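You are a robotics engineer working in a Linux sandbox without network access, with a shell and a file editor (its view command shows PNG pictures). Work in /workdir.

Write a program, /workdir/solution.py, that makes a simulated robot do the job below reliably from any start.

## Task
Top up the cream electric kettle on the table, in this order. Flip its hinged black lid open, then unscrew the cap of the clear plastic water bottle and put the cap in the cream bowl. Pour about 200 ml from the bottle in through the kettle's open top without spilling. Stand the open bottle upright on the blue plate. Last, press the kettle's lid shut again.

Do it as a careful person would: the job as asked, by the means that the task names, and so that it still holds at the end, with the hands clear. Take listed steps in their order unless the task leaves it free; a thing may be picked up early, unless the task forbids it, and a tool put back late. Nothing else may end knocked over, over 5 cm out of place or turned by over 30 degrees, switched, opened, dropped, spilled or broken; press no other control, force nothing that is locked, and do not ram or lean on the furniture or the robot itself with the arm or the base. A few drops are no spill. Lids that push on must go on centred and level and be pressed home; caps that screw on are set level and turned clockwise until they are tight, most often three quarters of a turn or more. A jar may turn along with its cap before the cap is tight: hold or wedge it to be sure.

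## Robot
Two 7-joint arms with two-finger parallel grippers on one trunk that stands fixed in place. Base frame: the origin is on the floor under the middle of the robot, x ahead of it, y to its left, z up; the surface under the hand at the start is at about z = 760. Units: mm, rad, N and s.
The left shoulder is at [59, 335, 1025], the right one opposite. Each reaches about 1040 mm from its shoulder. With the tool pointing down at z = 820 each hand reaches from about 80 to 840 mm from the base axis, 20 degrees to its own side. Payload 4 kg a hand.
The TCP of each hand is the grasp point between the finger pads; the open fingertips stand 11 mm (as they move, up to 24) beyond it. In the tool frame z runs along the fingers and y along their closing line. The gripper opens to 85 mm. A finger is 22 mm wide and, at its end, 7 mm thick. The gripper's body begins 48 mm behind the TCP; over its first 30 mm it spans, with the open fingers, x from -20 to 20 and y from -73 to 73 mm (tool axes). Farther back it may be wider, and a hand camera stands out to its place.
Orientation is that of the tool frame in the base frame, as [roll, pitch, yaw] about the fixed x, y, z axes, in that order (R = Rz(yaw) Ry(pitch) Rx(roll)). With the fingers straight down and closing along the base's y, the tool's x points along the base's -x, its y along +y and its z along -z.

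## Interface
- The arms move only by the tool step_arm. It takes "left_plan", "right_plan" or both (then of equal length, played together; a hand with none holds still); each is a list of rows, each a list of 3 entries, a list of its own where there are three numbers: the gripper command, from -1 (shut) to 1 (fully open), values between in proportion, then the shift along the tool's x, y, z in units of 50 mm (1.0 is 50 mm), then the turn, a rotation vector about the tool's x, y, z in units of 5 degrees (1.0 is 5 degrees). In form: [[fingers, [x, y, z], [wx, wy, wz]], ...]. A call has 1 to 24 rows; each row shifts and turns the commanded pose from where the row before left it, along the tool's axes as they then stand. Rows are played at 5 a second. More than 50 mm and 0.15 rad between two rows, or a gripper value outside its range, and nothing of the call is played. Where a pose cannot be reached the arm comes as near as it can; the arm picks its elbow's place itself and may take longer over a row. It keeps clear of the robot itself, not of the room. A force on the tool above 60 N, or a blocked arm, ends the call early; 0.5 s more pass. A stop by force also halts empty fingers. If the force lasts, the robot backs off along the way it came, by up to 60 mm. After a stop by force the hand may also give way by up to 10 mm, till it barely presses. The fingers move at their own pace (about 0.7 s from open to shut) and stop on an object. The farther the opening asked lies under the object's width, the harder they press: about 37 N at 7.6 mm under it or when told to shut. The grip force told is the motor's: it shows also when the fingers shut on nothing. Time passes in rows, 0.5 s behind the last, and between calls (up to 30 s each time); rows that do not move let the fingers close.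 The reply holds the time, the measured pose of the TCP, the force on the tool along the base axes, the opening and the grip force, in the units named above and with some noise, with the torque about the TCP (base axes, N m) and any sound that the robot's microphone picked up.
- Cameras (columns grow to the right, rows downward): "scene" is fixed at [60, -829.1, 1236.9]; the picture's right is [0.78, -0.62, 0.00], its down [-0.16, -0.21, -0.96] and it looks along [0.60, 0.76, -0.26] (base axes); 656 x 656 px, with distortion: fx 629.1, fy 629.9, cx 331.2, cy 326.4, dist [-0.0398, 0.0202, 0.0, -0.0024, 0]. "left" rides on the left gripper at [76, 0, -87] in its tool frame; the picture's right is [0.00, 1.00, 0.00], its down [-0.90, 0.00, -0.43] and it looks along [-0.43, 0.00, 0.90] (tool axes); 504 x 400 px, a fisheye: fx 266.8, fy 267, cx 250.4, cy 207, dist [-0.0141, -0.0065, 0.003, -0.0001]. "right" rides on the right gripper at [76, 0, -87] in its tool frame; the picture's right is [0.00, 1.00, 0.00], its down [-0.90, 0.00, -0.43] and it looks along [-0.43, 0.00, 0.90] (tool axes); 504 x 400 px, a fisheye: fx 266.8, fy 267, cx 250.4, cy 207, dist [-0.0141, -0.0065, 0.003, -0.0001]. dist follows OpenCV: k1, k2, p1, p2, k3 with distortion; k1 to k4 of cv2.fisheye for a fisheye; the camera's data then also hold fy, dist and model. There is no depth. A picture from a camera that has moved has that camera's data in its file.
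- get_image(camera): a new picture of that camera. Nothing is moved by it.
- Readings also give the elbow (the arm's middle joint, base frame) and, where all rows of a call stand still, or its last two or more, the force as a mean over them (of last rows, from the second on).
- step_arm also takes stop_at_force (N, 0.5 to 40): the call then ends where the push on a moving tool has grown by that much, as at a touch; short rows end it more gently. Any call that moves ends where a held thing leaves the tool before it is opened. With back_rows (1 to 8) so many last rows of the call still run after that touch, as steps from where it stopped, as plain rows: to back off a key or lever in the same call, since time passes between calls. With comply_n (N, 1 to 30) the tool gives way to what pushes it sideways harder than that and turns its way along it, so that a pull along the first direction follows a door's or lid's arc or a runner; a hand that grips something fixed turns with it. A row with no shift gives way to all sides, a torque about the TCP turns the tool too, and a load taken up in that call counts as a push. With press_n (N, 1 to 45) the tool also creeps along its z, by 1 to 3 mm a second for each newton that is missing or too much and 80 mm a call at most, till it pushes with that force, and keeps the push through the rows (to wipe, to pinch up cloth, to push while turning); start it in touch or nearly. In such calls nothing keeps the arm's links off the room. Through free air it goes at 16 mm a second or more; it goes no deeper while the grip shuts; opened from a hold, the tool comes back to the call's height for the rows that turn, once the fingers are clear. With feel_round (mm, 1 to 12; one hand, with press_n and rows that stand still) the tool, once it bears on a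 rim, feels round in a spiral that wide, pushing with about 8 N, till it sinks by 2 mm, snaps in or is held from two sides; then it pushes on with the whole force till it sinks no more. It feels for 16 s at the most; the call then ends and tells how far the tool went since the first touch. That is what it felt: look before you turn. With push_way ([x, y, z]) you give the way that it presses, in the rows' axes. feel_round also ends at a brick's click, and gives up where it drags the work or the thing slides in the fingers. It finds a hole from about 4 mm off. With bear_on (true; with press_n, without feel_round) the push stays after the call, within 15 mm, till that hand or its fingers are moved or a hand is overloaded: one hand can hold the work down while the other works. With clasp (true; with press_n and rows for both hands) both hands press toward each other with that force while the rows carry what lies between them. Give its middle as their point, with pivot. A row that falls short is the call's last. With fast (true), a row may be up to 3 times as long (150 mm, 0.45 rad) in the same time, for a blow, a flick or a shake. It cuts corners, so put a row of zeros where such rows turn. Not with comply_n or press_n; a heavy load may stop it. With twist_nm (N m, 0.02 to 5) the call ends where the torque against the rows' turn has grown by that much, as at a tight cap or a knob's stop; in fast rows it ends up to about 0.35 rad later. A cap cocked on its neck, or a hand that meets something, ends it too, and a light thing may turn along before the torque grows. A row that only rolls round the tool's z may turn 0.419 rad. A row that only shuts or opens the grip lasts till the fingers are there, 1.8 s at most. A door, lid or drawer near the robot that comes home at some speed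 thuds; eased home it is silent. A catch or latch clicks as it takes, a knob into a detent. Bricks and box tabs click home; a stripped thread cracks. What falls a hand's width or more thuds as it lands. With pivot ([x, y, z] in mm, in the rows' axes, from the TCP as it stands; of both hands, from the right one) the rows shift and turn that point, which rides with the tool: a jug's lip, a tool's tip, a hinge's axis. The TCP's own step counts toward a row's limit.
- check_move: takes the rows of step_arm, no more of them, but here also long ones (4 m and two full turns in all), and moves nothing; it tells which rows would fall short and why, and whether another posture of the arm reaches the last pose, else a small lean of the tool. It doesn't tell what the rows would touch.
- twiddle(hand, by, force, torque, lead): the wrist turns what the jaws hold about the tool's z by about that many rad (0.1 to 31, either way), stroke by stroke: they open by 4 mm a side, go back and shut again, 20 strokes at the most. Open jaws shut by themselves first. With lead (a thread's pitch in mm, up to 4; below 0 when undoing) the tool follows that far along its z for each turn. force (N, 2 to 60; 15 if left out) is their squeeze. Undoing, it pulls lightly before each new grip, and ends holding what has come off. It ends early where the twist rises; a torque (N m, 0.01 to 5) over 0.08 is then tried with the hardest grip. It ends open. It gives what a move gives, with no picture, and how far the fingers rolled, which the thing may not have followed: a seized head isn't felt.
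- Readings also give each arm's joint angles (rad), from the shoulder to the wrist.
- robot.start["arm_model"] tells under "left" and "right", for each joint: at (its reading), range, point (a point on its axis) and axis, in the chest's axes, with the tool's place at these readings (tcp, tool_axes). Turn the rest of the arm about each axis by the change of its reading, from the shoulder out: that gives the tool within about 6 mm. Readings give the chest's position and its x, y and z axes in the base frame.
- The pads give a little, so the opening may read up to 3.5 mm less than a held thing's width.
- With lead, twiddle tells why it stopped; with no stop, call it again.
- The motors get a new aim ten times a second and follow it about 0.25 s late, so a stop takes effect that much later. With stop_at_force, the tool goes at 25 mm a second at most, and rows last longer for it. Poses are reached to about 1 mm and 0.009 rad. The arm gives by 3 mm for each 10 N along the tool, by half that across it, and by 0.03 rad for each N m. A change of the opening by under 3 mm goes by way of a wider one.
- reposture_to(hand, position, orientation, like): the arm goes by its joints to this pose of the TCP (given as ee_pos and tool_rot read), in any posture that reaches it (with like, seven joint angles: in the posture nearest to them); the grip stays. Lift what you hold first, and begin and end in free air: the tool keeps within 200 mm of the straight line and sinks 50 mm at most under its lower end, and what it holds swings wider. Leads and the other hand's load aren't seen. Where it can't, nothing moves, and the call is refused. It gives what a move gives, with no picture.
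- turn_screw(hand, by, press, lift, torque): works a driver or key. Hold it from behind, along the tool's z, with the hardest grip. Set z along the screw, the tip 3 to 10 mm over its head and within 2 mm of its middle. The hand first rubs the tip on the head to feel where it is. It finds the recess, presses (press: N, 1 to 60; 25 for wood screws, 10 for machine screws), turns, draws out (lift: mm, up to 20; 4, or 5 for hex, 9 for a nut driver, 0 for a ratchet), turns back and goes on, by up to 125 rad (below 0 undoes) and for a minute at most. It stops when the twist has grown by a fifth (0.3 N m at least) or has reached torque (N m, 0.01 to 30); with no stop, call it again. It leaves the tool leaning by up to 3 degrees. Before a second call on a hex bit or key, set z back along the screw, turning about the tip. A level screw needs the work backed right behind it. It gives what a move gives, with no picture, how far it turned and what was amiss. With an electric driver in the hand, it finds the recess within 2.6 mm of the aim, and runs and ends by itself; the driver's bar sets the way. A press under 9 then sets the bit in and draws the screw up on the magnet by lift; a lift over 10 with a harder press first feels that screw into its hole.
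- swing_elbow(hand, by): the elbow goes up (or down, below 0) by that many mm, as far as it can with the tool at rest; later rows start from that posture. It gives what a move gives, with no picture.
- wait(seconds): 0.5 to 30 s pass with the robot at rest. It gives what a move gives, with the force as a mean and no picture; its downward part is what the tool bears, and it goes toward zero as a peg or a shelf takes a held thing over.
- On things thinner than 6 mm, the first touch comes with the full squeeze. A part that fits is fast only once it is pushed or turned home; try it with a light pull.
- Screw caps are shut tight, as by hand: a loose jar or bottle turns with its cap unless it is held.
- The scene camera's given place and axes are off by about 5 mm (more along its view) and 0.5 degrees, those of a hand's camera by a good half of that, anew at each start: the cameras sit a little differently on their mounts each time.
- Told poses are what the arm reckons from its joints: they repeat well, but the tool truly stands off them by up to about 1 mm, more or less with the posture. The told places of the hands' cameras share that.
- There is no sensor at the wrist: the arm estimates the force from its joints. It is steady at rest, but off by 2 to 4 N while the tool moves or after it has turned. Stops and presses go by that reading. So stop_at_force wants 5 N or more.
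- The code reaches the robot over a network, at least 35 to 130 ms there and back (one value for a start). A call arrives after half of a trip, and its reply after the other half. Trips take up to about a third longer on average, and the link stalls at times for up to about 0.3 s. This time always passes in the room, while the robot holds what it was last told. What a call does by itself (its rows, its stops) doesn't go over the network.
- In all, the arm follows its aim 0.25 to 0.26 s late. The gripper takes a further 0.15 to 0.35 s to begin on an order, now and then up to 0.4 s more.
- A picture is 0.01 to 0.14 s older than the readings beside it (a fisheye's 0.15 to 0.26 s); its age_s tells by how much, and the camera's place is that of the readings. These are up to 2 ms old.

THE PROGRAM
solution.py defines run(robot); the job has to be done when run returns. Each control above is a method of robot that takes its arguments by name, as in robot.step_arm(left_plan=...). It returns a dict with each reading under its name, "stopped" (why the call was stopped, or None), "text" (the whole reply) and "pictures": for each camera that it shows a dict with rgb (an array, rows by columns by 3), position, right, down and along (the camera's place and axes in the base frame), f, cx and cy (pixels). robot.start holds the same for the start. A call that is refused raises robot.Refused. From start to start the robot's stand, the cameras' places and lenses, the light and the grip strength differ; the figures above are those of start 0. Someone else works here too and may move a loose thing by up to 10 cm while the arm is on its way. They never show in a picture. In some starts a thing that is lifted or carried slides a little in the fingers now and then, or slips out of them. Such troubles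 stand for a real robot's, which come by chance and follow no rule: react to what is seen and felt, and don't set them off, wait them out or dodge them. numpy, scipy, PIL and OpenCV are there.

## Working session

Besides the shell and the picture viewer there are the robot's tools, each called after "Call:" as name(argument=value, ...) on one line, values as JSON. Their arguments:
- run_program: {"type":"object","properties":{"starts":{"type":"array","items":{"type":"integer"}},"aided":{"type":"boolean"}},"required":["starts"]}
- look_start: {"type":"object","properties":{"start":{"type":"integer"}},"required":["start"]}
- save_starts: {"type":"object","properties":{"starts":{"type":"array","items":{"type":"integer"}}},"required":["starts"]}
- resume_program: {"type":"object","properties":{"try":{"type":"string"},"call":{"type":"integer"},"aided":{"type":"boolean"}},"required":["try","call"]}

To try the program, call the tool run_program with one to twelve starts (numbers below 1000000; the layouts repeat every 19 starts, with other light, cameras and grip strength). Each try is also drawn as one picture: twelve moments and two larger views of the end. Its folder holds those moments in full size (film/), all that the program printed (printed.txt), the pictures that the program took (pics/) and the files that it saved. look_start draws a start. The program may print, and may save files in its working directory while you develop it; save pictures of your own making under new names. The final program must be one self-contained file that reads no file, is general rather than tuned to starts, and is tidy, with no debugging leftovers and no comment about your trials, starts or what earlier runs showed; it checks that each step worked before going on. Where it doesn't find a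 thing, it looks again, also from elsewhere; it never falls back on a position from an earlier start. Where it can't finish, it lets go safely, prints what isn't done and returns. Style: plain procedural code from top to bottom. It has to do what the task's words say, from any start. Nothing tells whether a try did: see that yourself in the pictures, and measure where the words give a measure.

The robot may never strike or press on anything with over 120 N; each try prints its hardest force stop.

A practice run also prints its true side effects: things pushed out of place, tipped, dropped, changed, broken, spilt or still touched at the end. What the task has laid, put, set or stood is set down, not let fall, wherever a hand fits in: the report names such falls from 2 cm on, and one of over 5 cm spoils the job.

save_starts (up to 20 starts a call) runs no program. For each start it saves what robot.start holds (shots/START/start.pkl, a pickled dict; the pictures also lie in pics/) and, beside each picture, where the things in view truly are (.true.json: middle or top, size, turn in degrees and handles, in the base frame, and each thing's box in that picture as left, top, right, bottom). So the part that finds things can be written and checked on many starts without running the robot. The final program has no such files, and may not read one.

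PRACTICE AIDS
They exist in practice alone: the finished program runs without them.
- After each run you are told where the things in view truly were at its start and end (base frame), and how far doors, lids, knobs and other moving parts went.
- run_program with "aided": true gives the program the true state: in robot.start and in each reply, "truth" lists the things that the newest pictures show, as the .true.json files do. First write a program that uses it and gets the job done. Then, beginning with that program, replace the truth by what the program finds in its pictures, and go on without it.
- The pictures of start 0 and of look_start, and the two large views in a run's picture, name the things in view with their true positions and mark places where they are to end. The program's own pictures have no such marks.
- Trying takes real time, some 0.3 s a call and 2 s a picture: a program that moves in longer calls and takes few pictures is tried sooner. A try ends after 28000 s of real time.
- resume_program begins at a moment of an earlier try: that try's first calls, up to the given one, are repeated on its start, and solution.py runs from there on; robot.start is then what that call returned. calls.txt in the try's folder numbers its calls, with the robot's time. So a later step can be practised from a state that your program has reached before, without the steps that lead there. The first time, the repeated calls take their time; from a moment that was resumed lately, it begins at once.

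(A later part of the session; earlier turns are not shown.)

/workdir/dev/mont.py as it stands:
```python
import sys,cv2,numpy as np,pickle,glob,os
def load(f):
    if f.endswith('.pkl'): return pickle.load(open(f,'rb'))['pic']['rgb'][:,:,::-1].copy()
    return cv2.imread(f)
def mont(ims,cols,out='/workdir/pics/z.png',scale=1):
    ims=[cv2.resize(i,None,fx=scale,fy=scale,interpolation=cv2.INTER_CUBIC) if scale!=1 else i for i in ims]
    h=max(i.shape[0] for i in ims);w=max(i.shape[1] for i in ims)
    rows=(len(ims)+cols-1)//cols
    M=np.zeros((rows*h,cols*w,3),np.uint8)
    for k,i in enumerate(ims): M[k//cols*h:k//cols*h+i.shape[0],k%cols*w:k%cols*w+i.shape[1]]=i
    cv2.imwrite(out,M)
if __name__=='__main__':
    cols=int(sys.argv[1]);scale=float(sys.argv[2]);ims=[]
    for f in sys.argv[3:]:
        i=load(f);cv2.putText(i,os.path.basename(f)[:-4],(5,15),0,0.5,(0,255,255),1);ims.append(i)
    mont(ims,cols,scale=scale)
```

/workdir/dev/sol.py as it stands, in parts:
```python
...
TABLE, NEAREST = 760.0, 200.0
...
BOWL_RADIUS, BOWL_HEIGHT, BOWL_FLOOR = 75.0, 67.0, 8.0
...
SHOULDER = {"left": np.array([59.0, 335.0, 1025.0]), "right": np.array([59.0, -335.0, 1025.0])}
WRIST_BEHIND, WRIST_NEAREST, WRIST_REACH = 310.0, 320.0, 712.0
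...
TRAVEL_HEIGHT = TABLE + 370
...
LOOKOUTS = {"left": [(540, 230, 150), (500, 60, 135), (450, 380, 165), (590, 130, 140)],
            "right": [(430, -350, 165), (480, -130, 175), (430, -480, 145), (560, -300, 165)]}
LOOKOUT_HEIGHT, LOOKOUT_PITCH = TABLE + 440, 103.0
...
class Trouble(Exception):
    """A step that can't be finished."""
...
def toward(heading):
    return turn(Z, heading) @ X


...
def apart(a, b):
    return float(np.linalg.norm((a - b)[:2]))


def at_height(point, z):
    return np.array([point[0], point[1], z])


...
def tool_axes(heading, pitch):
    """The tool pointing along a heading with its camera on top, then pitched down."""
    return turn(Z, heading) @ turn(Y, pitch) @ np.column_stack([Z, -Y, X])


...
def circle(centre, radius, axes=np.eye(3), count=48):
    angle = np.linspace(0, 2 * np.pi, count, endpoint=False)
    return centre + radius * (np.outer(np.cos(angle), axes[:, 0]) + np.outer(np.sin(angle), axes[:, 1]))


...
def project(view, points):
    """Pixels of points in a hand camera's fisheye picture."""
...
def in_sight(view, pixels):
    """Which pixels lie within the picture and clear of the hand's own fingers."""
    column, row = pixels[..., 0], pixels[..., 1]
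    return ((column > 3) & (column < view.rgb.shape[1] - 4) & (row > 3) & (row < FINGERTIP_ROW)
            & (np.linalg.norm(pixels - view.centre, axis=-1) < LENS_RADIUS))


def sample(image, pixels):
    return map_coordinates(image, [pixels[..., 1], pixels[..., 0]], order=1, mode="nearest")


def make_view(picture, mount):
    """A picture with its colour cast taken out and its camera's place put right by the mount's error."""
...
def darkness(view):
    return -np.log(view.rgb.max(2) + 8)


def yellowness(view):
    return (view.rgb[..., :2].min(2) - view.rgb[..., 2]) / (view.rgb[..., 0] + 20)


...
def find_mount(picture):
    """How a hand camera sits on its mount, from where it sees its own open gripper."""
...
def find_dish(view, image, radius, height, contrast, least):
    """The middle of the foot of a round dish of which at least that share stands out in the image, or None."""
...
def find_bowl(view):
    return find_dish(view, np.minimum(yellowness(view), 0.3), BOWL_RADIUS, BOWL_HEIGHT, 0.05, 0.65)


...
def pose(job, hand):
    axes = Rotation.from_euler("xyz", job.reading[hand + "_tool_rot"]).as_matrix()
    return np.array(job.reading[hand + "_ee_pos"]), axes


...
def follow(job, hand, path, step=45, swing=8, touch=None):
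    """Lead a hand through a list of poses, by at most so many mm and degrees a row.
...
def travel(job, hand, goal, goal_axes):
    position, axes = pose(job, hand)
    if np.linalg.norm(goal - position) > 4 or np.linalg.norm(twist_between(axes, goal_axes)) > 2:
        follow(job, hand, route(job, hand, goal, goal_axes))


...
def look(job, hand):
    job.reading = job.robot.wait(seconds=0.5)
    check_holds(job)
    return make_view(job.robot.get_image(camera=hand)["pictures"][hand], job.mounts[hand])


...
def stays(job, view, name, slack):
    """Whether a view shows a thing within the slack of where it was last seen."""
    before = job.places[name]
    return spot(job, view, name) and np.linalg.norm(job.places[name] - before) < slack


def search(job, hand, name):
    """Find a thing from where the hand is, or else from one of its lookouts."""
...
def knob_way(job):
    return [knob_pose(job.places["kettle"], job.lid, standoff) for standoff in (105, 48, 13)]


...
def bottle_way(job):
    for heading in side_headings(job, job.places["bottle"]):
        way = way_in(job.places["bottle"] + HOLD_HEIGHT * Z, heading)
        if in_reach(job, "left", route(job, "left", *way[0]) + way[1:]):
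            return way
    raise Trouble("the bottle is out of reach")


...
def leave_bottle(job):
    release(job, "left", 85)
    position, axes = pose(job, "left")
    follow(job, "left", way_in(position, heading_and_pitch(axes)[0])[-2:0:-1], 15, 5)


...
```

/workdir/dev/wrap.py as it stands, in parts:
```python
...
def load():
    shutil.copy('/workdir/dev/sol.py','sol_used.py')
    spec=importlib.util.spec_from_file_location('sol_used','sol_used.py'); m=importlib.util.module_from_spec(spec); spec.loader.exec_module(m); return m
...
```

View /workdir/runs/011_start4/film.png

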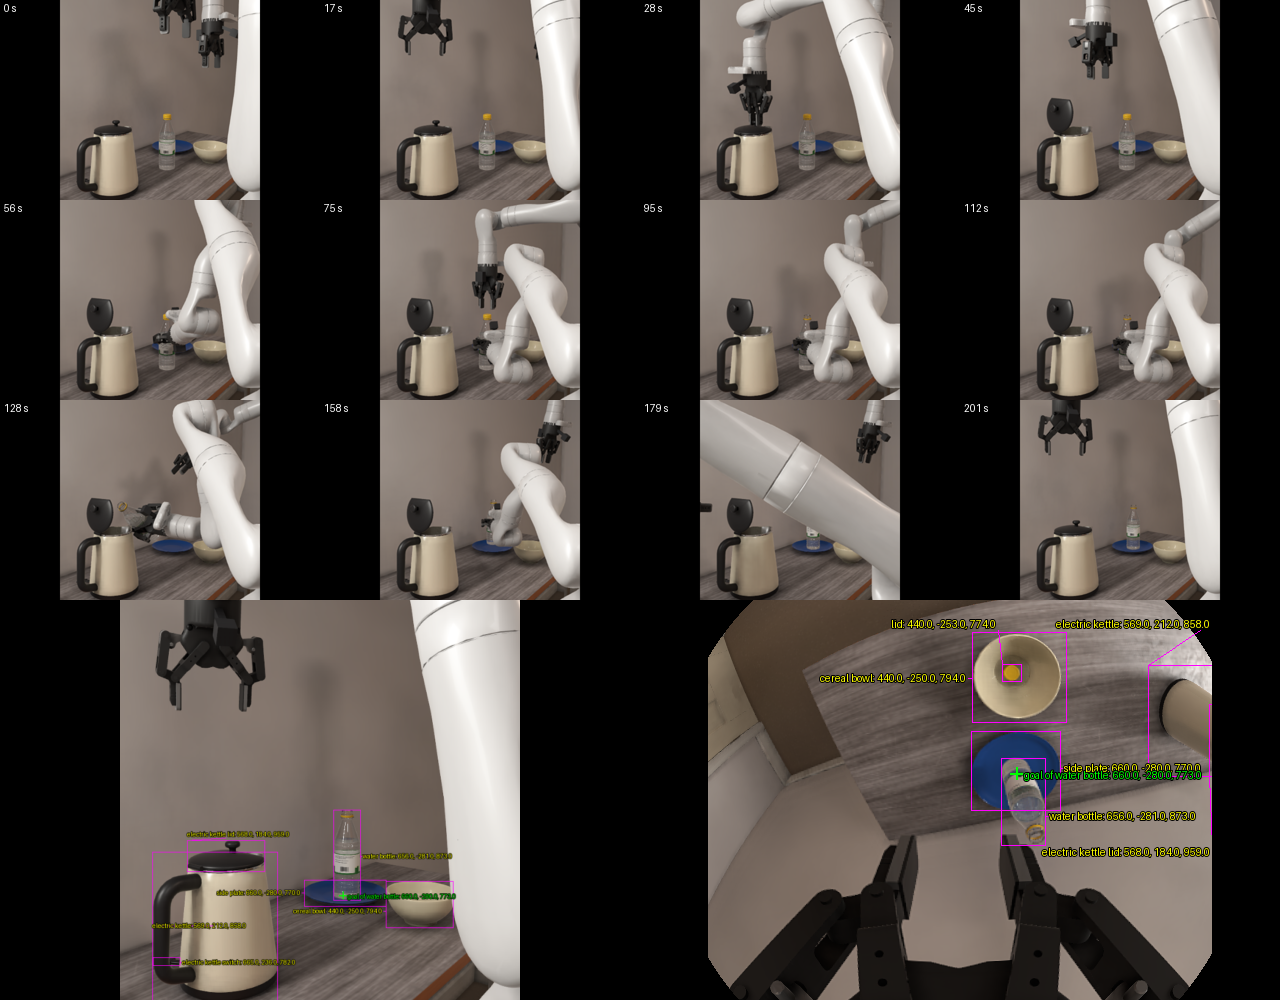

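```bash
cd /workdir; sed -n '/put_cap_in_bowl/,$p' runs/011_start6/log.txt | cut -c1-200 | head -24; ls runs/011_start6/v*_r.pkl | head -20 | tr '\n' ' '; grep -n "" runs/011_start4/log.txt | grep " L " | cut -c1-200 | sed -n 9,60p
```

```text
68 t=107.9 put_cap_in_bowl/close_in R 12 p [ 491.3 -306.5 1020.2] F [-2.  -1.2  0.9] gap 31.3 el [ 193 -342 1424] q [1.6 1.3 2.6]  
70   pic v070_r put_cap_in_bowl/close_in
      TRUTH moved lid [591.0, -120.0, 1018.0] -> [490.0, -305.0, 1005.0] yaw -26.0 tilt 1 now None
       spot bowl [ 491.  -304.3  760. ] 
71 t=111.3 put_cap_in_bowl/close_in R 6 p [ 490.6 -304.3  919.9] F [ 0.1 -0.8  1.1] gap 31.3 el [ 234 -343 1408] q [1.7 1.  2.6]  
73   pic v073_r put_cap_in_bowl/close_in
      TRUTH moved lid [490.0, -305.0, 1005.0] -> [490.0, -303.0, 904.0] yaw -27.0 tilt 1 now None
       spot bowl NOT FOUND 
74 t=114.4 put_cap_in_bowl/close_in R 5 p [ 491.3 -307.3 1020.7] F [-1.5  0.1 -1.2] gap 31.3 el [ 193 -345 1424] q [1.6 1.3 2.6]  
76   pic v076_r put_cap_in_bowl/close_in/search
      TRUTH moved lid [490.0, -303.0, 904.0] -> [491.0, -305.0, 1005.0] yaw -26.0 tilt 1 now None
       spot bowl [ 490.2 -304.2  760. ] 
78   pic v078_r put_cap_in_bowl/close_in
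       spot bowl [ 490.3 -304.2  760. ] 
79 t=119.3 put_cap_in_bowl/close_in R 6 p [ 489.8 -304.2  919.6] F [-1.7 -0.6  0.5] gap 31.3 el [ 234 -342 1408] q [1.8 1.  2.6]  
81   pic v081_r put_cap_in_bowl/close_in
      TRUTH moved lid [491.0, -305.0, 1005.0] -> [489.0, -303.0, 904.0] yaw -26.0 tilt 1 now None
       spot bowl NOT FOUND 
82 t=122.7 put_cap_in_bowl/close_in R 5 p [ 491.8 -306.4 1020.9] F [-1.  -0.5 -0.7] gap 31.3 el [ 194 -344 1424] q [1.6 1.3 2.6]  
84   pic v084_r put_cap_in_bowl/close_in/search
      TRUTH moved lid [489.0, -303.0, 904.0] -> [490.0, -305.0, 1005.0] yaw -26.0 tilt 1 now None
       spot bowl [ 490.2 -304.   760. ] 
86   pic v086_r put_cap_in_bowl/close_in
       spot bowl [ 490.4 -304.   760. ] 
runs/011_start6/v004_r.pkl runs/011_start6/v059_r.pkl runs/011_start6/v062_r.pkl runs/011_start6/v070_r.pkl runs/011_start6/v073_r.pkl runs/011_start6/v076_r.pkl runs/011_start6/v078_r.pkl runs/011_start6/v081_r.pkl runs/011_start6/v084_r.pkl runs/011_start6/v086_r.pkl runs/011_start6/v089_r.pkl runs/011_start6/v092_r.pkl runs/011_start6/v094_r.pkl runs/011_start6/v097_r.pkl runs/011_start6/v100_r.pkl runs/011_start6/v102_r.pkl runs/011_start6/v105_r.pkl runs/011_start6/v108_r.pkl runs/011_start6/v110_r.pkl runs/011_start6/v113_r.pkl 29:18 t=35.0 swing_lid/release/set_fingers L 1 p [ 568.7  265.2 1037.6] F [-3.  -1.2  0.5] gap 45.5 el [ 354  459 1297] q [ 1.4  1.8 -0.7]  
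30:19 t=36.6 open_lid/swing_lid L 5 p [ 569.   360.5 1051.2] F [-3.5 -3.7 -0.8] gap 45.5 el [ 325  558 1259] q [ 1.2  1.9 -0.9]  
36:22 t=39.2 unscrew_cap/hold_bottle/set_fingers L 1 p [ 569.1  360.  1051.1] F [-3.8 -3.1 -0.5] gap 85.3 el [ 325  557 1259] q [ 1.2  1.9 -0.9]  
37:24 t=44.6 unscrew_cap/hold_bottle/close_in L 24 p [ 480.6  157.6 1131.1] F [-4.5 -1.8  1.6] gap 85.3 el [ 210  318 1418] q [ 1.2  1.6 -0.8]  
38:25 t=48.8 unscrew_cap/hold_bottle/close_in L 17 p [ 423.4   27.9 1034.1] F [-2.4 -1.5  0.9] gap 85.3 el [  73  337 1445] q [ 2.2  0.1 -0.1]  
41:28 t=52.3 unscrew_cap/hold_bottle/close_in L 6 p [467.2  -7.7 948.8] F [-3.2 -1.   0.1] gap 85.3 el [ 166  215 1416] q [ 2.4 -0.6 -0.2]  
44:31 t=54.9 unscrew_cap/hold_bottle/close_in L 4 p [495.4 -32.1 888.5] F [-1.  -2.  -0.5] gap 85.3 el [ 253  116 1331] q [ 2.4 -1.1 -0.2]  
47:34 t=57.9 unscrew_cap/hold_bottle/close_in L 5 p [513.2 -47.3 874.4] F [-0.4 -1.9 -1.6] gap 85.3 el [ 333   41 1163] q [ 2.3 -1.9 -0.2]  
50:37 t=60.0 unscrew_cap/hold_bottle/close_in L 2 p [541.4 -70.9 873.6] F [-1.  -2.1 -1.9] gap 85.3 el [ 328   42 1174] q [ 2.2 -1.8 -0.2]  
51:38 t=61.9 hold_bottle/grip/set_fingers L 1 p [541.6 -70.6 873.9] F [-0.4 -2.7 -1.7] gap 62.4 el [ 328   42 1174] q [ 2.2 -1.8 -0.2]  
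94:73 t=122.1 pour/come_to_kettle L 13 p [569.9  34.3 892.4] F [ 0.2 -2.7 -4.8] gap 62.4 el [ 295   32 1207] q [ 2.1 -1.7 -0. ]  
102:78 t=127.9 pour/pour_down_to/tip L 14 p [569.6  71.6 973.5] F [-0.1 -5.1 -8.1] gap 62.4 el [ 317  117 1282] q [ 2.2 -1.7 -0.8]  
111:83 t=132.0 pour/pour_down_to/tip L 6 p [570.9  73.  980.3] F [ 0.8 -0.6 -4.9] gap 62.4 el [ 321  123 1281] q [ 2.2 -1.8 -0.9]  
112:84 t=134.2 pour/pour_down_to/tip L 8 p [570.1  68.5 979. ] F [ 0.4 -0.6 -7.2] gap 62.4 el [ 325  124 1278] q [ 2.2 -1.8 -1. ]  
113:86 t=143.4 pour/pour_down_to/tip L 18 p [569.6  36.6 892.7] F [ 0.5 -0.5 -5.3] gap 62.4 el [ 296   28 1199] q [ 2.1 -1.7 -0. ]  
123:93 t=156.1 stand_bottle/carry_over L 19 p [ 657.2 -280.8  903. ] F [-0.2 -2.6 -5. ] gap 62.4 el [ 334   51 1180] q [ 1.4 -1.1 -0. ]  
130:98 t=159.6 stand_bottle/lower_bottle/lower L 1 p [ 657.  -281.   895.6] F [-1.2 -0.6 -4.2] gap 62.4 el [ 335   49 1175] q [ 1.4 -1.1 -0. ]  
131:99 t=161.8 stand_bottle/lower_bottle/lower L 7 p [ 657.6 -281.2  879.9] F [ 0.9  0.3 -1.5] gap 62.4 el [ 340   46 1159] q [ 1.4 -1.1 -0. ] stopped in row 7 (left hand): the force on the tool chang
132:100 t=163.9 leave_bottle/release/set_fingers L 1 p [ 657.7 -281.2  878.7] F [ 1.   0.9 -0.2] gap 84.8 el [ 340   45 1158] q [ 1.4 -1.1 -0. ]  
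133:101 t=167.1 stand_bottle/leave_bottle L 13 p [ 591.  -212.6  954.1] F [-0.1  0.6  1.5] gap 84.8 el [ 256  139 1344] q [ 1.6 -0.1 -0. ]  
138:104 t=169.7 shut_lid/swing_lid/set_fingers L 1 p [ 590.7 -213.1  954.8] F [-0.9  0.8  2. ] gap 44.7 el [ 256  139 1344] q [ 1.6 -0.1 -0. ]  
139:105 t=175.2 shut_lid/swing_lid/close_in L 24 p [ 578.3  109.  1129.4] F [-3.1 -0.2  4.5] gap 44.7 el [ 293  215 1356] q [ 0.6  1.8 -1.2]  
140:106 t=179.4 shut_lid/swing_lid/close_in L 18 p [ 570.8  364.9 1053.2] F [-3.4  0.6  2.8] gap 44.7 el [ 322  565 1256] q [ 1.1  1.9 -1. ]  
144:109 t=182.1 shut_lid/swing_lid/close_in L 4 p [ 567.6  302.8 1043.5] F [-3.4  2.3  1.5] gap 44.7 el [ 326  541 1274] q [ 1.3  1.7 -0.9]  
148:112 t=184.2 shut_lid/swing_lid/close_in L 2 p [ 569.   268.5 1038.1] F [-1.8  1.5  0.5] gap 44.7 el [ 331  527 1279] q [ 1.4  1.7 -0.8]  
149:113 t=185.6 swing_lid/grip/set_fingers L 1 p [ 568.7  268.7 1037. ] F [-0.6  0.9  1.7] gap 23.7 el [ 331  528 1278] q [ 1.4  1.7 -0.9]  
150:114 t=191.0 shut_lid/swing_lid L 24 p [568.3 170.1 997.7] F [-2.9  0.   3.1] gap 23.7 el [ 275  264 1380] q [ 1.2  1.3 -1.8]  
151:115 t=192.7 shut_lid/swing_lid/shift L 7 p [568.3 169.5 995.6] F [-0.5 -3.7  0.5] gap 23.7 el [ 275  264 1380] q [ 1.3  1.3 -1.8] stopped in row 5 (left hand): the force on the tool changed by as 
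152:116 t=193.8 swing_lid/release/set_fingers L 1 p [568.6 170.9 995.7] F [ 0.7 -0.3 -1.1] gap 45.5 el [ 275  264 1380] q [ 1.3  1.3 -1.8]  
153:117 t=195.4 shut_lid/swing_lid L 5 p [ 568.2  168.7 1087.3] F [-1.2 -1.3  0.4] gap 45.5 el [ 268  259 1384] q [ 1.   1.6 -1.8]  
159:120 t=198.0 draw_back/release/set_fingers L 1 p [ 568.2  168.6 1086.8] F [-1.1 -1.1  1. ] gap 85.3 el [ 268  259 1383] q [ 1.   1.6 -1.8]  
160:121 t=201.2 draw_back/to_lookout L 13 p [ 539.4  230.7 1200. ] F [ 2.7 -2.2 -2.2] gap 85.3 el [ 174  294 1428] q [ 1.1  1.6 -2.7]  
```

```bash
cd /workdir; cat > dev/t5.py <<'E'
import sys,time; sys.path.insert(0,'/workdir/dev')
from sol import *; import pickle,sol,glob
from mont import mont
np.set_printoptions(precision=1,suppress=True,linewidth=200)
def L(f): return pickle.load(open(f,'rb'))
ims=[]
f0=sol.fit_edges
def fe(*a):
    o=f0(*a); print('   fit',o); return o
for f in sys.argv[1:]:
    s=L('runs/'+f.split('/')[0]+'/start.pkl'); h='left' if f.endswith('l') else 'right'; sol.fit_edges=f0; M=find_mount(s['pictures'][h]); sol.fit_edges=fe
    d=L('runs/'+f+'.pkl'); v=make_view(d['pic'],M)
    b=[np.array(t['centre']) for t in d['truth'] if 'bowl' in t['name']][0]
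    print(f,find_bowl(v))
    im=d['pic']['rgb'][:,:,::-1].copy(); y=cv2.applyColorMap(np.clip((yellowness(v)+0.1)*600,0,255).astype(np.uint8),cv2.COLORMAP_JET)
    for q in project(v,circle(at_height(b,TABLE+BOWL_HEIGHT),BOWL_RADIUS)): cv2.circle(im,tuple(q.astype(int)),1,(0,0,255),-1)
    ims+=[im,y]
mont(ims,4)
E
python3 dev/t5.py 011_start6/v073_r 011_start6/v070_r 010_start0/v063_r
```

```text
   fit (array([ 490.6, -303.2]), np.float64(0.9411764705882353), np.float64(0.7083333333333334))
011_start6/v073_r None
   fit (array([ 491. , -304.3]), np.float64(0.9375), np.float64(1.0))
   fit (array([ 534.2, -245.7]), np.float64(0.1875), np.float64(1.0))
011_start6/v070_r [ 491.  -304.3  760. ]
   fit (array([ 490. , -302.4]), np.float64(0.9090909090909091), np.float64(0.6875))
010_start0/v063_r [ 490.  -302.4  760. ]
```

View /workdir/pics/z.png

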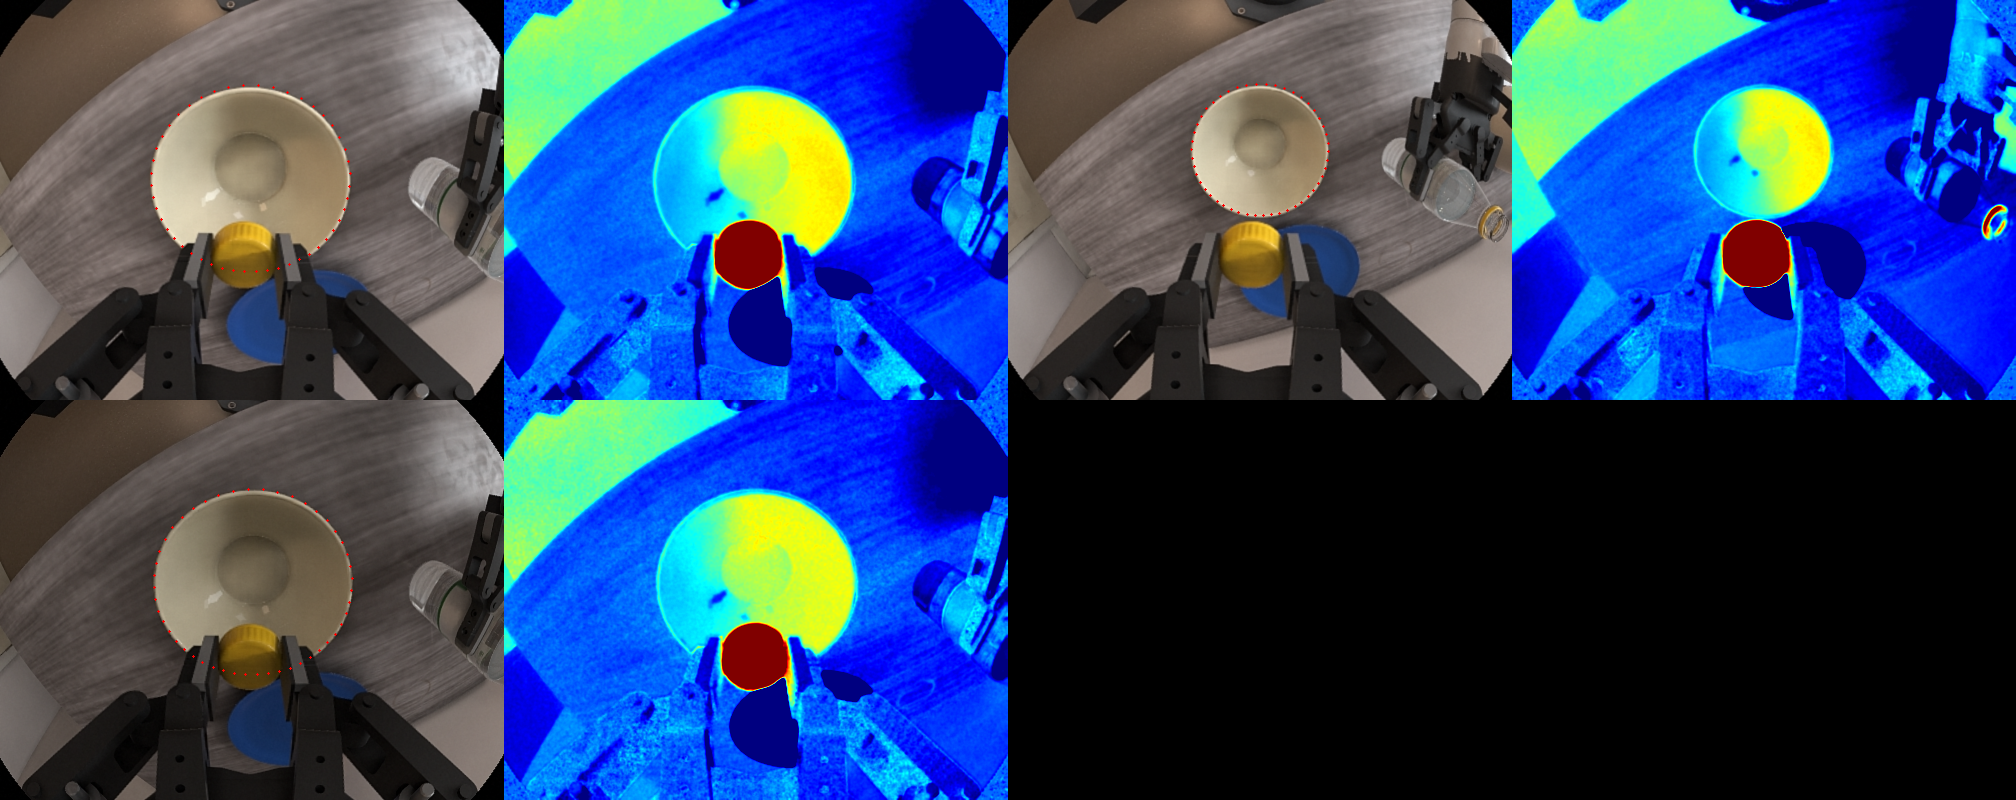

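```bash
cd /workdir; cat > dev/ed.py <<'E'
class Ed:
    def __init__(s,f='/workdir/dev/sol.py'): s.f=f; s.s=open(f).read()
    def rep(s,a,b,n=1):
        assert s.s.count(a)==n,(a,s.s.count(a)); s.s=s.s.replace(a,b)
    def between(s,a,b,new):
        i=s.s.index(a); j=s.s.index(b,i) if b else len(s.s); s.s=s.s[:i]+new+s.s[j:]
    def save(s): open(s.f,'w').write(s.s); compile(s.s,s.f,'exec')
E
python3 - <<'E'
import sys; sys.path.insert(0,'/workdir/dev')
from ed import Ed
e=Ed()
e.rep('''        inner = project(view, circle(at_height(place, TABLE + height), 0.85 * radius))
        filled = np.mean(sample(image, inner)[in_sight(view, inner)] > contrast) if seen > 0.55 else 0
        if filled > least and share > best_share:
''','''        inner, outer = (project(view, circle(at_height(place, TABLE + height), size * radius)) for size in (0.85, 1.1))
        filled = (sample(image, inner) - sample(image, outer) > contrast)[in_sight(view, outer)]
        if seen > 0.55 and filled.mean() > least and share > best_share:
''')
e.rep('''    return find_dish(view, np.minimum(yellowness(view), 0.3), BOWL_RADIUS, BOWL_HEIGHT, 0.05, 0.65)''',
'''    creaminess = np.minimum(yellowness(view), 0.3) - 0.1 * darkness(view)
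    return find_dish(view, creaminess, BOWL_RADIUS, BOWL_HEIGHT, 0.06, 0.65)''')
e.rep("WRIST_BEHIND, WRIST_NEAREST, WRIST_REACH = 310.0, 320.0, 712.0","WRIST_BEHIND, WRIST_NEAREST, WRIST_REACH = 310.0, 295.0, 712.0")
e.rep('''LOOKOUT_HEIGHT, LOOKOUT_PITCH''','''# Where the left wrist changes between bent down (False) and bent up (True): reach, pitch and posture.
CHANGEOVER_HEADING = -30.0
CHANGEOVER = {False: (430, 90, [0.5, 0.3, 0, 1.3, 0, 1.6, 0]), True: (680, 15, [0.5, 0.35, 0, 1.95, 0, -0.5, 0])}
LOOKOUT_HEIGHT, LOOKOUT_PITCH''')
e.rep("BOTTLE_WAY = [(150, 160, 45), (95, 75, 35), (58, 15, 25), (35, 0, 0), (0, 0, 0)]","BOTTLE_WAY = [(110, 170, 25), (85, 70, 25), (58, 15, 22), (35, 0, 0), (0, 0, 0)]")
e.rep('''def to_lookout(job, hand, number=0):
    x, y, heading = LOOKOUTS[hand][number]
''','''def changeover_pose(up):
    reach, pitch, _ = CHANGEOVER[up]
    position = at_height(SHOULDER["left"], TRAVEL_HEIGHT + 10) + reach * toward(CHANGEOVER_HEADING)
    return position, tool_axes(CHANGEOVER_HEADING, pitch)


def bend_wrist(job, up):
    """Have the left wrist bent up, for work from the side, or down, for work from above."""
    if job.wrist_up != up:
        travel(job, "left", *changeover_pose(not up))
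        position, axes = changeover_pose(up)
        job.reading = job.robot.reposture_to(
            hand="left", position=position.tolist(), orientation=Rotation.from_matrix(axes).as_euler("xyz").tolist(),
            like=CHANGEOVER[up][2])
        if np.linalg.norm(pose(job, "left")[0] - position) > 10:
            raise Trouble("the left arm has not changed its posture")
        job.wrist_up = up


def to_lookout(job, hand, number=0):
    if hand == "left":
        bend_wrist(job, False)
    x, y, heading = LOOKOUTS[hand][number]
''')
e.rep('''def knob_way(job):
    return''','''def knob_way(job):
    bend_wrist(job, False)
    return''')
e.rep('''def bottle_way(job):
''','''def bottle_way(job):
    bend_wrist(job, True)
''')
e.rep("places={}, lid=0, lid_in_doubt=False, capped=True, picked_up_at=None, ring=None, full=None)","wrist_up=False, places={}, lid=0, lid_in_doubt=False, capped=True, picked_up_at=None, ring=None, full=None)")
e.save()
E
sed -i 's/np.array(r\[h+._joint angles.\])\[\[3,5,6\]\]/np.array(r[h+"_joint angles"])/' dev/wrap.py; grep -n "joint angles" dev/wrap.py | cut -c1-300
cat > dev/ev.py <<'E'
"""evaluate finders on saved views: python3 dev/ev.py name glob"""
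import sys,time; sys.path.insert(0,'/workdir/dev')
from sol import *; import pickle,sol,glob
from multiprocessing import Pool
np.set_printoptions(precision=1,suppress=True,linewidth=200)
def L(f): return pickle.load(open(f,'rb'))
name=sys.argv[1]
def one(d):
    out=[]
    s=L(d+'/start.pkl'); M={h:find_mount(s['pictures'][h]) for h in('left','right')}; T={}
    for f in sorted(glob.glob(d+'/v*.pkl')):
        p=L(f); h='left' if f.endswith('_l.pkl') else 'right'; v=make_view(p['pic'],M[h] if M[h] is not None else np.zeros(6))
        T.update({t['name']:np.array(t['centre']) for t in p['truth'] or []})
        key={'bowl':'cereal bowl','plate':'side plate','cap':'lid'}[name]
        if key not in T: continue
        c=T[key]; o={'bowl':find_bowl,'plate':find_plate,'cap':find_cap}[name](v)
        px=project(v,circle(at_height(c,TABLE+(67 if name=='bowl' else 19)),{'bowl':75,'plate':99,'cap':15}[name])); vis=in_sight(v,px).mean()
        if name=='cap' and c[2]>800: vis=0
        out.append((f[5:-4],'/'.join(p['stack']),vis,None if o is None else (o-c)[:2]))
    return out
if __name__=='__main__':
    R=sum(Pool(4).map(one,sorted(sum((glob.glob(g) for g in sys.argv[2:]),[]))),[])
    ok=[r for r in R if r[3] is not None and np.linalg.norm(r[3])<10]
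    print(len(R),'views',len(ok),'ok; mean',np.mean([r[3] for r in ok],0),'sd',np.std([r[3] for r in ok],0))
    for r in R:
        if r[3] is None and r[2]>0.6 and r[0].endswith('r'): print('miss',r)
        if r[3] is not None and np.linalg.norm(r[3])>=10: print('WRONG',r)
E
nproc; time python3 dev/ev.py bowl 'runs/01*'
```

```text
33:                if h: s.say(s.n,'t=%.1f'%r['t'],'/'.join(st),h[0].upper(),len(k.get(h+'_plan',[])),'p',np.array(r[h+'_ee_pos']),'F',np.array(r[h+'_wrist_force']),'gap',r[h+'_finger_gap'],'el',np.round(r[h+'_elbow']).astype(int),'q',np.array(r[h+"_joint angles"]),(r['stopped'] or '')[:90],str(ex)[
2
180 views 124 ok; mean [-0.1 -2.1] sd [0.9 1. ]
WRONG ('011_start4/v071_r', 'pour/watch_kettle', np.float64(0.0), array([122.3, 407. ]))
real	0m34.506s
user	0m52.062s
sys	0m4.470s
```

```bash
cd /workdir; python3 - <<'E'
import sys; sys.path.insert(0,'/workdir/dev')
from ed import Ed
e=Ed()
e.rep("(110, 170, 25), (85, 70, 25), (58, 15, 22)","(110, 170, 25), (80, 75, 30), (58, 15, 25)")
e.rep('''        for position, axes in way[1:]:
            passed.append(pose(job, hand))
            if not stays(job, look(job, hand), name, 15):
                break
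            follow(job, hand, [(position + at_height(job.places[name] - planned, 0), axes)], 20, 5)
        else:
            return
        follow(job, hand, passed[::-1], 30)
        search(job, hand, name)
''','''        try:
            for position, axes in way[1:]:
                passed.append(pose(job, hand))
                if not stays(job, look(job, hand), name, 15):
                    break
                follow(job, hand, [(position + at_height(job.places[name] - planned, 0), axes)], 20, 5)
            else:
                passed = []
                return
        finally:
            follow(job, hand, passed[::-1], 30)
        search(job, hand, name)
''')
e.rep('''        if position[2] < TABLE + BOTTLE_HEIGHT - 20:
            leave_bottle(job)
        elif position[2] < TRAVEL_HEIGHT - 60:
''','''        if job.wrist_up and position[2] < TABLE + HOLD_HEIGHT + 50:
            leave_bottle(job)
        elif not job.wrist_up and position[2] < TRAVEL_HEIGHT - 60:
''')
e.rep('''    if place is not None:
        job.places[name] = place
    return place is not None
''','''    if place is None or name == "bowl" and apart(place, job.places["kettle"]) < BOWL_RADIUS:
        return False
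    job.places[name] = place
    return True
''')
e.rep('''(("right", ("bowl", "plate", "bottle")), ("left", ("kettle",)))''','''(("left", ("kettle",)), ("right", ("bowl", "plate", "bottle")))''')
e.save()
E
```

```text
(no output)
```

Call:
run_program(starts=[2,6,7,8], aided=true)

```text
start 2: the program ran to its end; ended at 207 s after 124 calls; force stops 0; side effects: none; picture: runs/012_start2/film.png
truly, at the start (base frame, mm): electric kettle lid middle [619.0, 183.0, 959.0], turned to -0.0 degrees (shut 0.0, open 82.0); water bottle middle [590.0, -70.0, 866.0], turned 90.0 degrees; electric kettle middle [620.0, 211.0, 858.0], turned 90.0 degrees; side plate middle [710.0, -280.0, 770.0], turned 90.0 degrees; lid middle [590.0, -70.0, 970.0], turned 90.0 degrees; cereal bowl middle [490.0, -250.0, 794.0], turned 90.0 degrees
truly, at the end (base frame, mm): electric kettle lid middle [618.0, 184.0, 959.0], turned to -0.0 degrees (shut 0.0, open 82.0); water bottle middle [704.0, -281.0, 873.0], turned 84.0 degrees; electric kettle middle [618.0, 212.0, 858.0], turned 90.0 degrees; side plate middle [710.0, -280.0, 770.0], turned 90.0 degrees; cereal bowl middle [490.0, -250.0, 794.0], turned 90.0 degrees; lid middle [489.0, -250.0, 774.0], turned -19.0 degrees
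truly, parts that move: electric kettle lid turns from 0 (shut) to 82 (open) degrees: -0 at the start, -0 to 82 on the way, -0 at the end; electric kettle switch turns from 0 (shut) to 14 (open) degrees: -0 at the start, -0 to -0 on the way, 0 at the end
Poured about 203 ml.
The kettle is topped up.
real 265 s

start 6: the program ran to its end; ended at 219 s after 124 calls; force stops 0; side effects: none; picture: runs/012_start6/film.png
truly, at the start (base frame, mm): electric kettle lid middle [619.0, 133.0, 959.0], turned to -0.0 degrees (shut 0.0, open 82.0); water bottle middle [590.0, -120.0, 866.0], turned 90.0 degrees; electric kettle middle [620.0, 161.0, 858.0], turned 90.0 degrees; side plate middle [710.0, -330.0, 770.0], turned 90.0 degrees; lid middle [590.0, -120.0, 970.0], turned 90.0 degrees
truly, at the end (base frame, mm): electric kettle lid middle [619.0, 134.0, 959.0], turned to -0.0 degrees (shut 0.0, open 82.0); water bottle middle [700.0, -325.0, 873.0], turned 89.0 degrees; electric kettle middle [620.0, 162.0, 858.0], turned 90.0 degrees; side plate middle [710.0, -330.0, 770.0], turned 90.0 degrees; cereal bowl middle [490.0, -300.0, 794.0], turned 90.0 degrees; lid middle [489.0, -300.0, 774.0], turned -26.0 degrees
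truly, parts that move: electric kettle lid turns from 0 (shut) to 82 (open) degrees: -0 at the start, -0 to 82 on the way, -0 at the end; electric kettle switch turns from 0 (shut) to 14 (open) degrees: -0 at the start, -0 to -0 on the way, 0 at the end
Poured about 203 ml.
The kettle is topped up.
real 281 s

start 7: the program ran to its end; ended at 216 s after 125 calls; force stops 0; side effects: none; picture: runs/012_start7/film.png
truly, at the start (base frame, mm): electric kettle lid middle [569.0, 183.0, 959.0], turned to -0.0 degrees (shut 0.0, open 82.0); water bottle middle [540.0, -70.0, 866.0], turned 90.0 degrees; electric kettle middle [570.0, 211.0, 858.0], turned 90.0 degrees; side plate middle [660.0, -280.0, 770.0], turned 90.0 degrees; lid middle [540.0, -70.0, 970.0], turned 90.0 degrees; cereal bowl middle [440.0, -250.0, 794.0], turned 90.0 degrees
truly, at the end (base frame, mm): electric kettle lid middle [568.0, 185.0, 959.0], turned to -0.0 degrees (shut 0.0, open 82.0); water bottle middle [655.0, -279.0, 873.0], turned 86.0 degrees; electric kettle middle [568.0, 213.0, 858.0], turned 90.0 degrees; side plate middle [660.0, -280.0, 770.0], turned 90.0 degrees; cereal bowl middle [440.0, -250.0, 794.0], turned 90.0 degrees; lid middle [438.0, -249.0, 774.0], turned -16.0 degrees; electric kettle switch middle [665.0, 236.0, 782.0], turned to 0.0 degrees (shut 0.0, open 14.0)
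truly, parts that move: electric kettle lid turns from 0 (shut) to 82 (open) degrees: -0 at the start, -0 to 82 on the way, -0 at the end; electric kettle switch turns from 0 (shut) to 14 (open) degrees: -0 at the start, -0 to -0 on the way, 0 at the end
Poured about 201 ml.
The kettle is topped up.
real 275 s

start 8: the program ran to its end; ended at 225 s after 125 calls; force stops 0; side effects: none; picture: runs/012_start8/film.png
truly, at the start (base frame, mm): electric kettle lid middle [619.0, 183.0, 959.0], turned to -0.0 degrees (shut 0.0, open 82.0); water bottle middle [590.0, -70.0, 866.0], turned 90.0 degrees; electric kettle middle [620.0, 211.0, 858.0], turned 90.0 degrees; side plate middle [710.0, -280.0, 770.0], turned 90.0 degrees; lid middle [590.0, -70.0, 970.0], turned 90.0 degrees; cereal bowl middle [490.0, -250.0, 794.0], turned 90.0 degrees
truly, at the end (base frame, mm): electric kettle lid middle [619.0, 184.0, 959.0], turned to -0.0 degrees (shut 0.0, open 82.0); water bottle middle [703.0, -278.0, 873.0], turned 84.0 degrees; electric kettle middle [619.0, 212.0, 858.0], turned 91.0 degrees; side plate middle [710.0, -280.0, 770.0], turned 90.0 degrees; cereal bowl middle [490.0, -250.0, 794.0], turned 90.0 degrees; lid middle [488.0, -250.0, 774.0], turned -19.0 degrees
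truly, parts that move: electric kettle lid turns from 0 (shut) to 82 (open) degrees: -0 at the start, -0 to 82 on the way, -0 at the end; electric kettle switch turns from 0 (shut) to 14 (open) degrees: -0 at the start, -0 to -0 on the way, 0 at the end
Poured about 199 ml.
The kettle is topped up.
real 280 s
```

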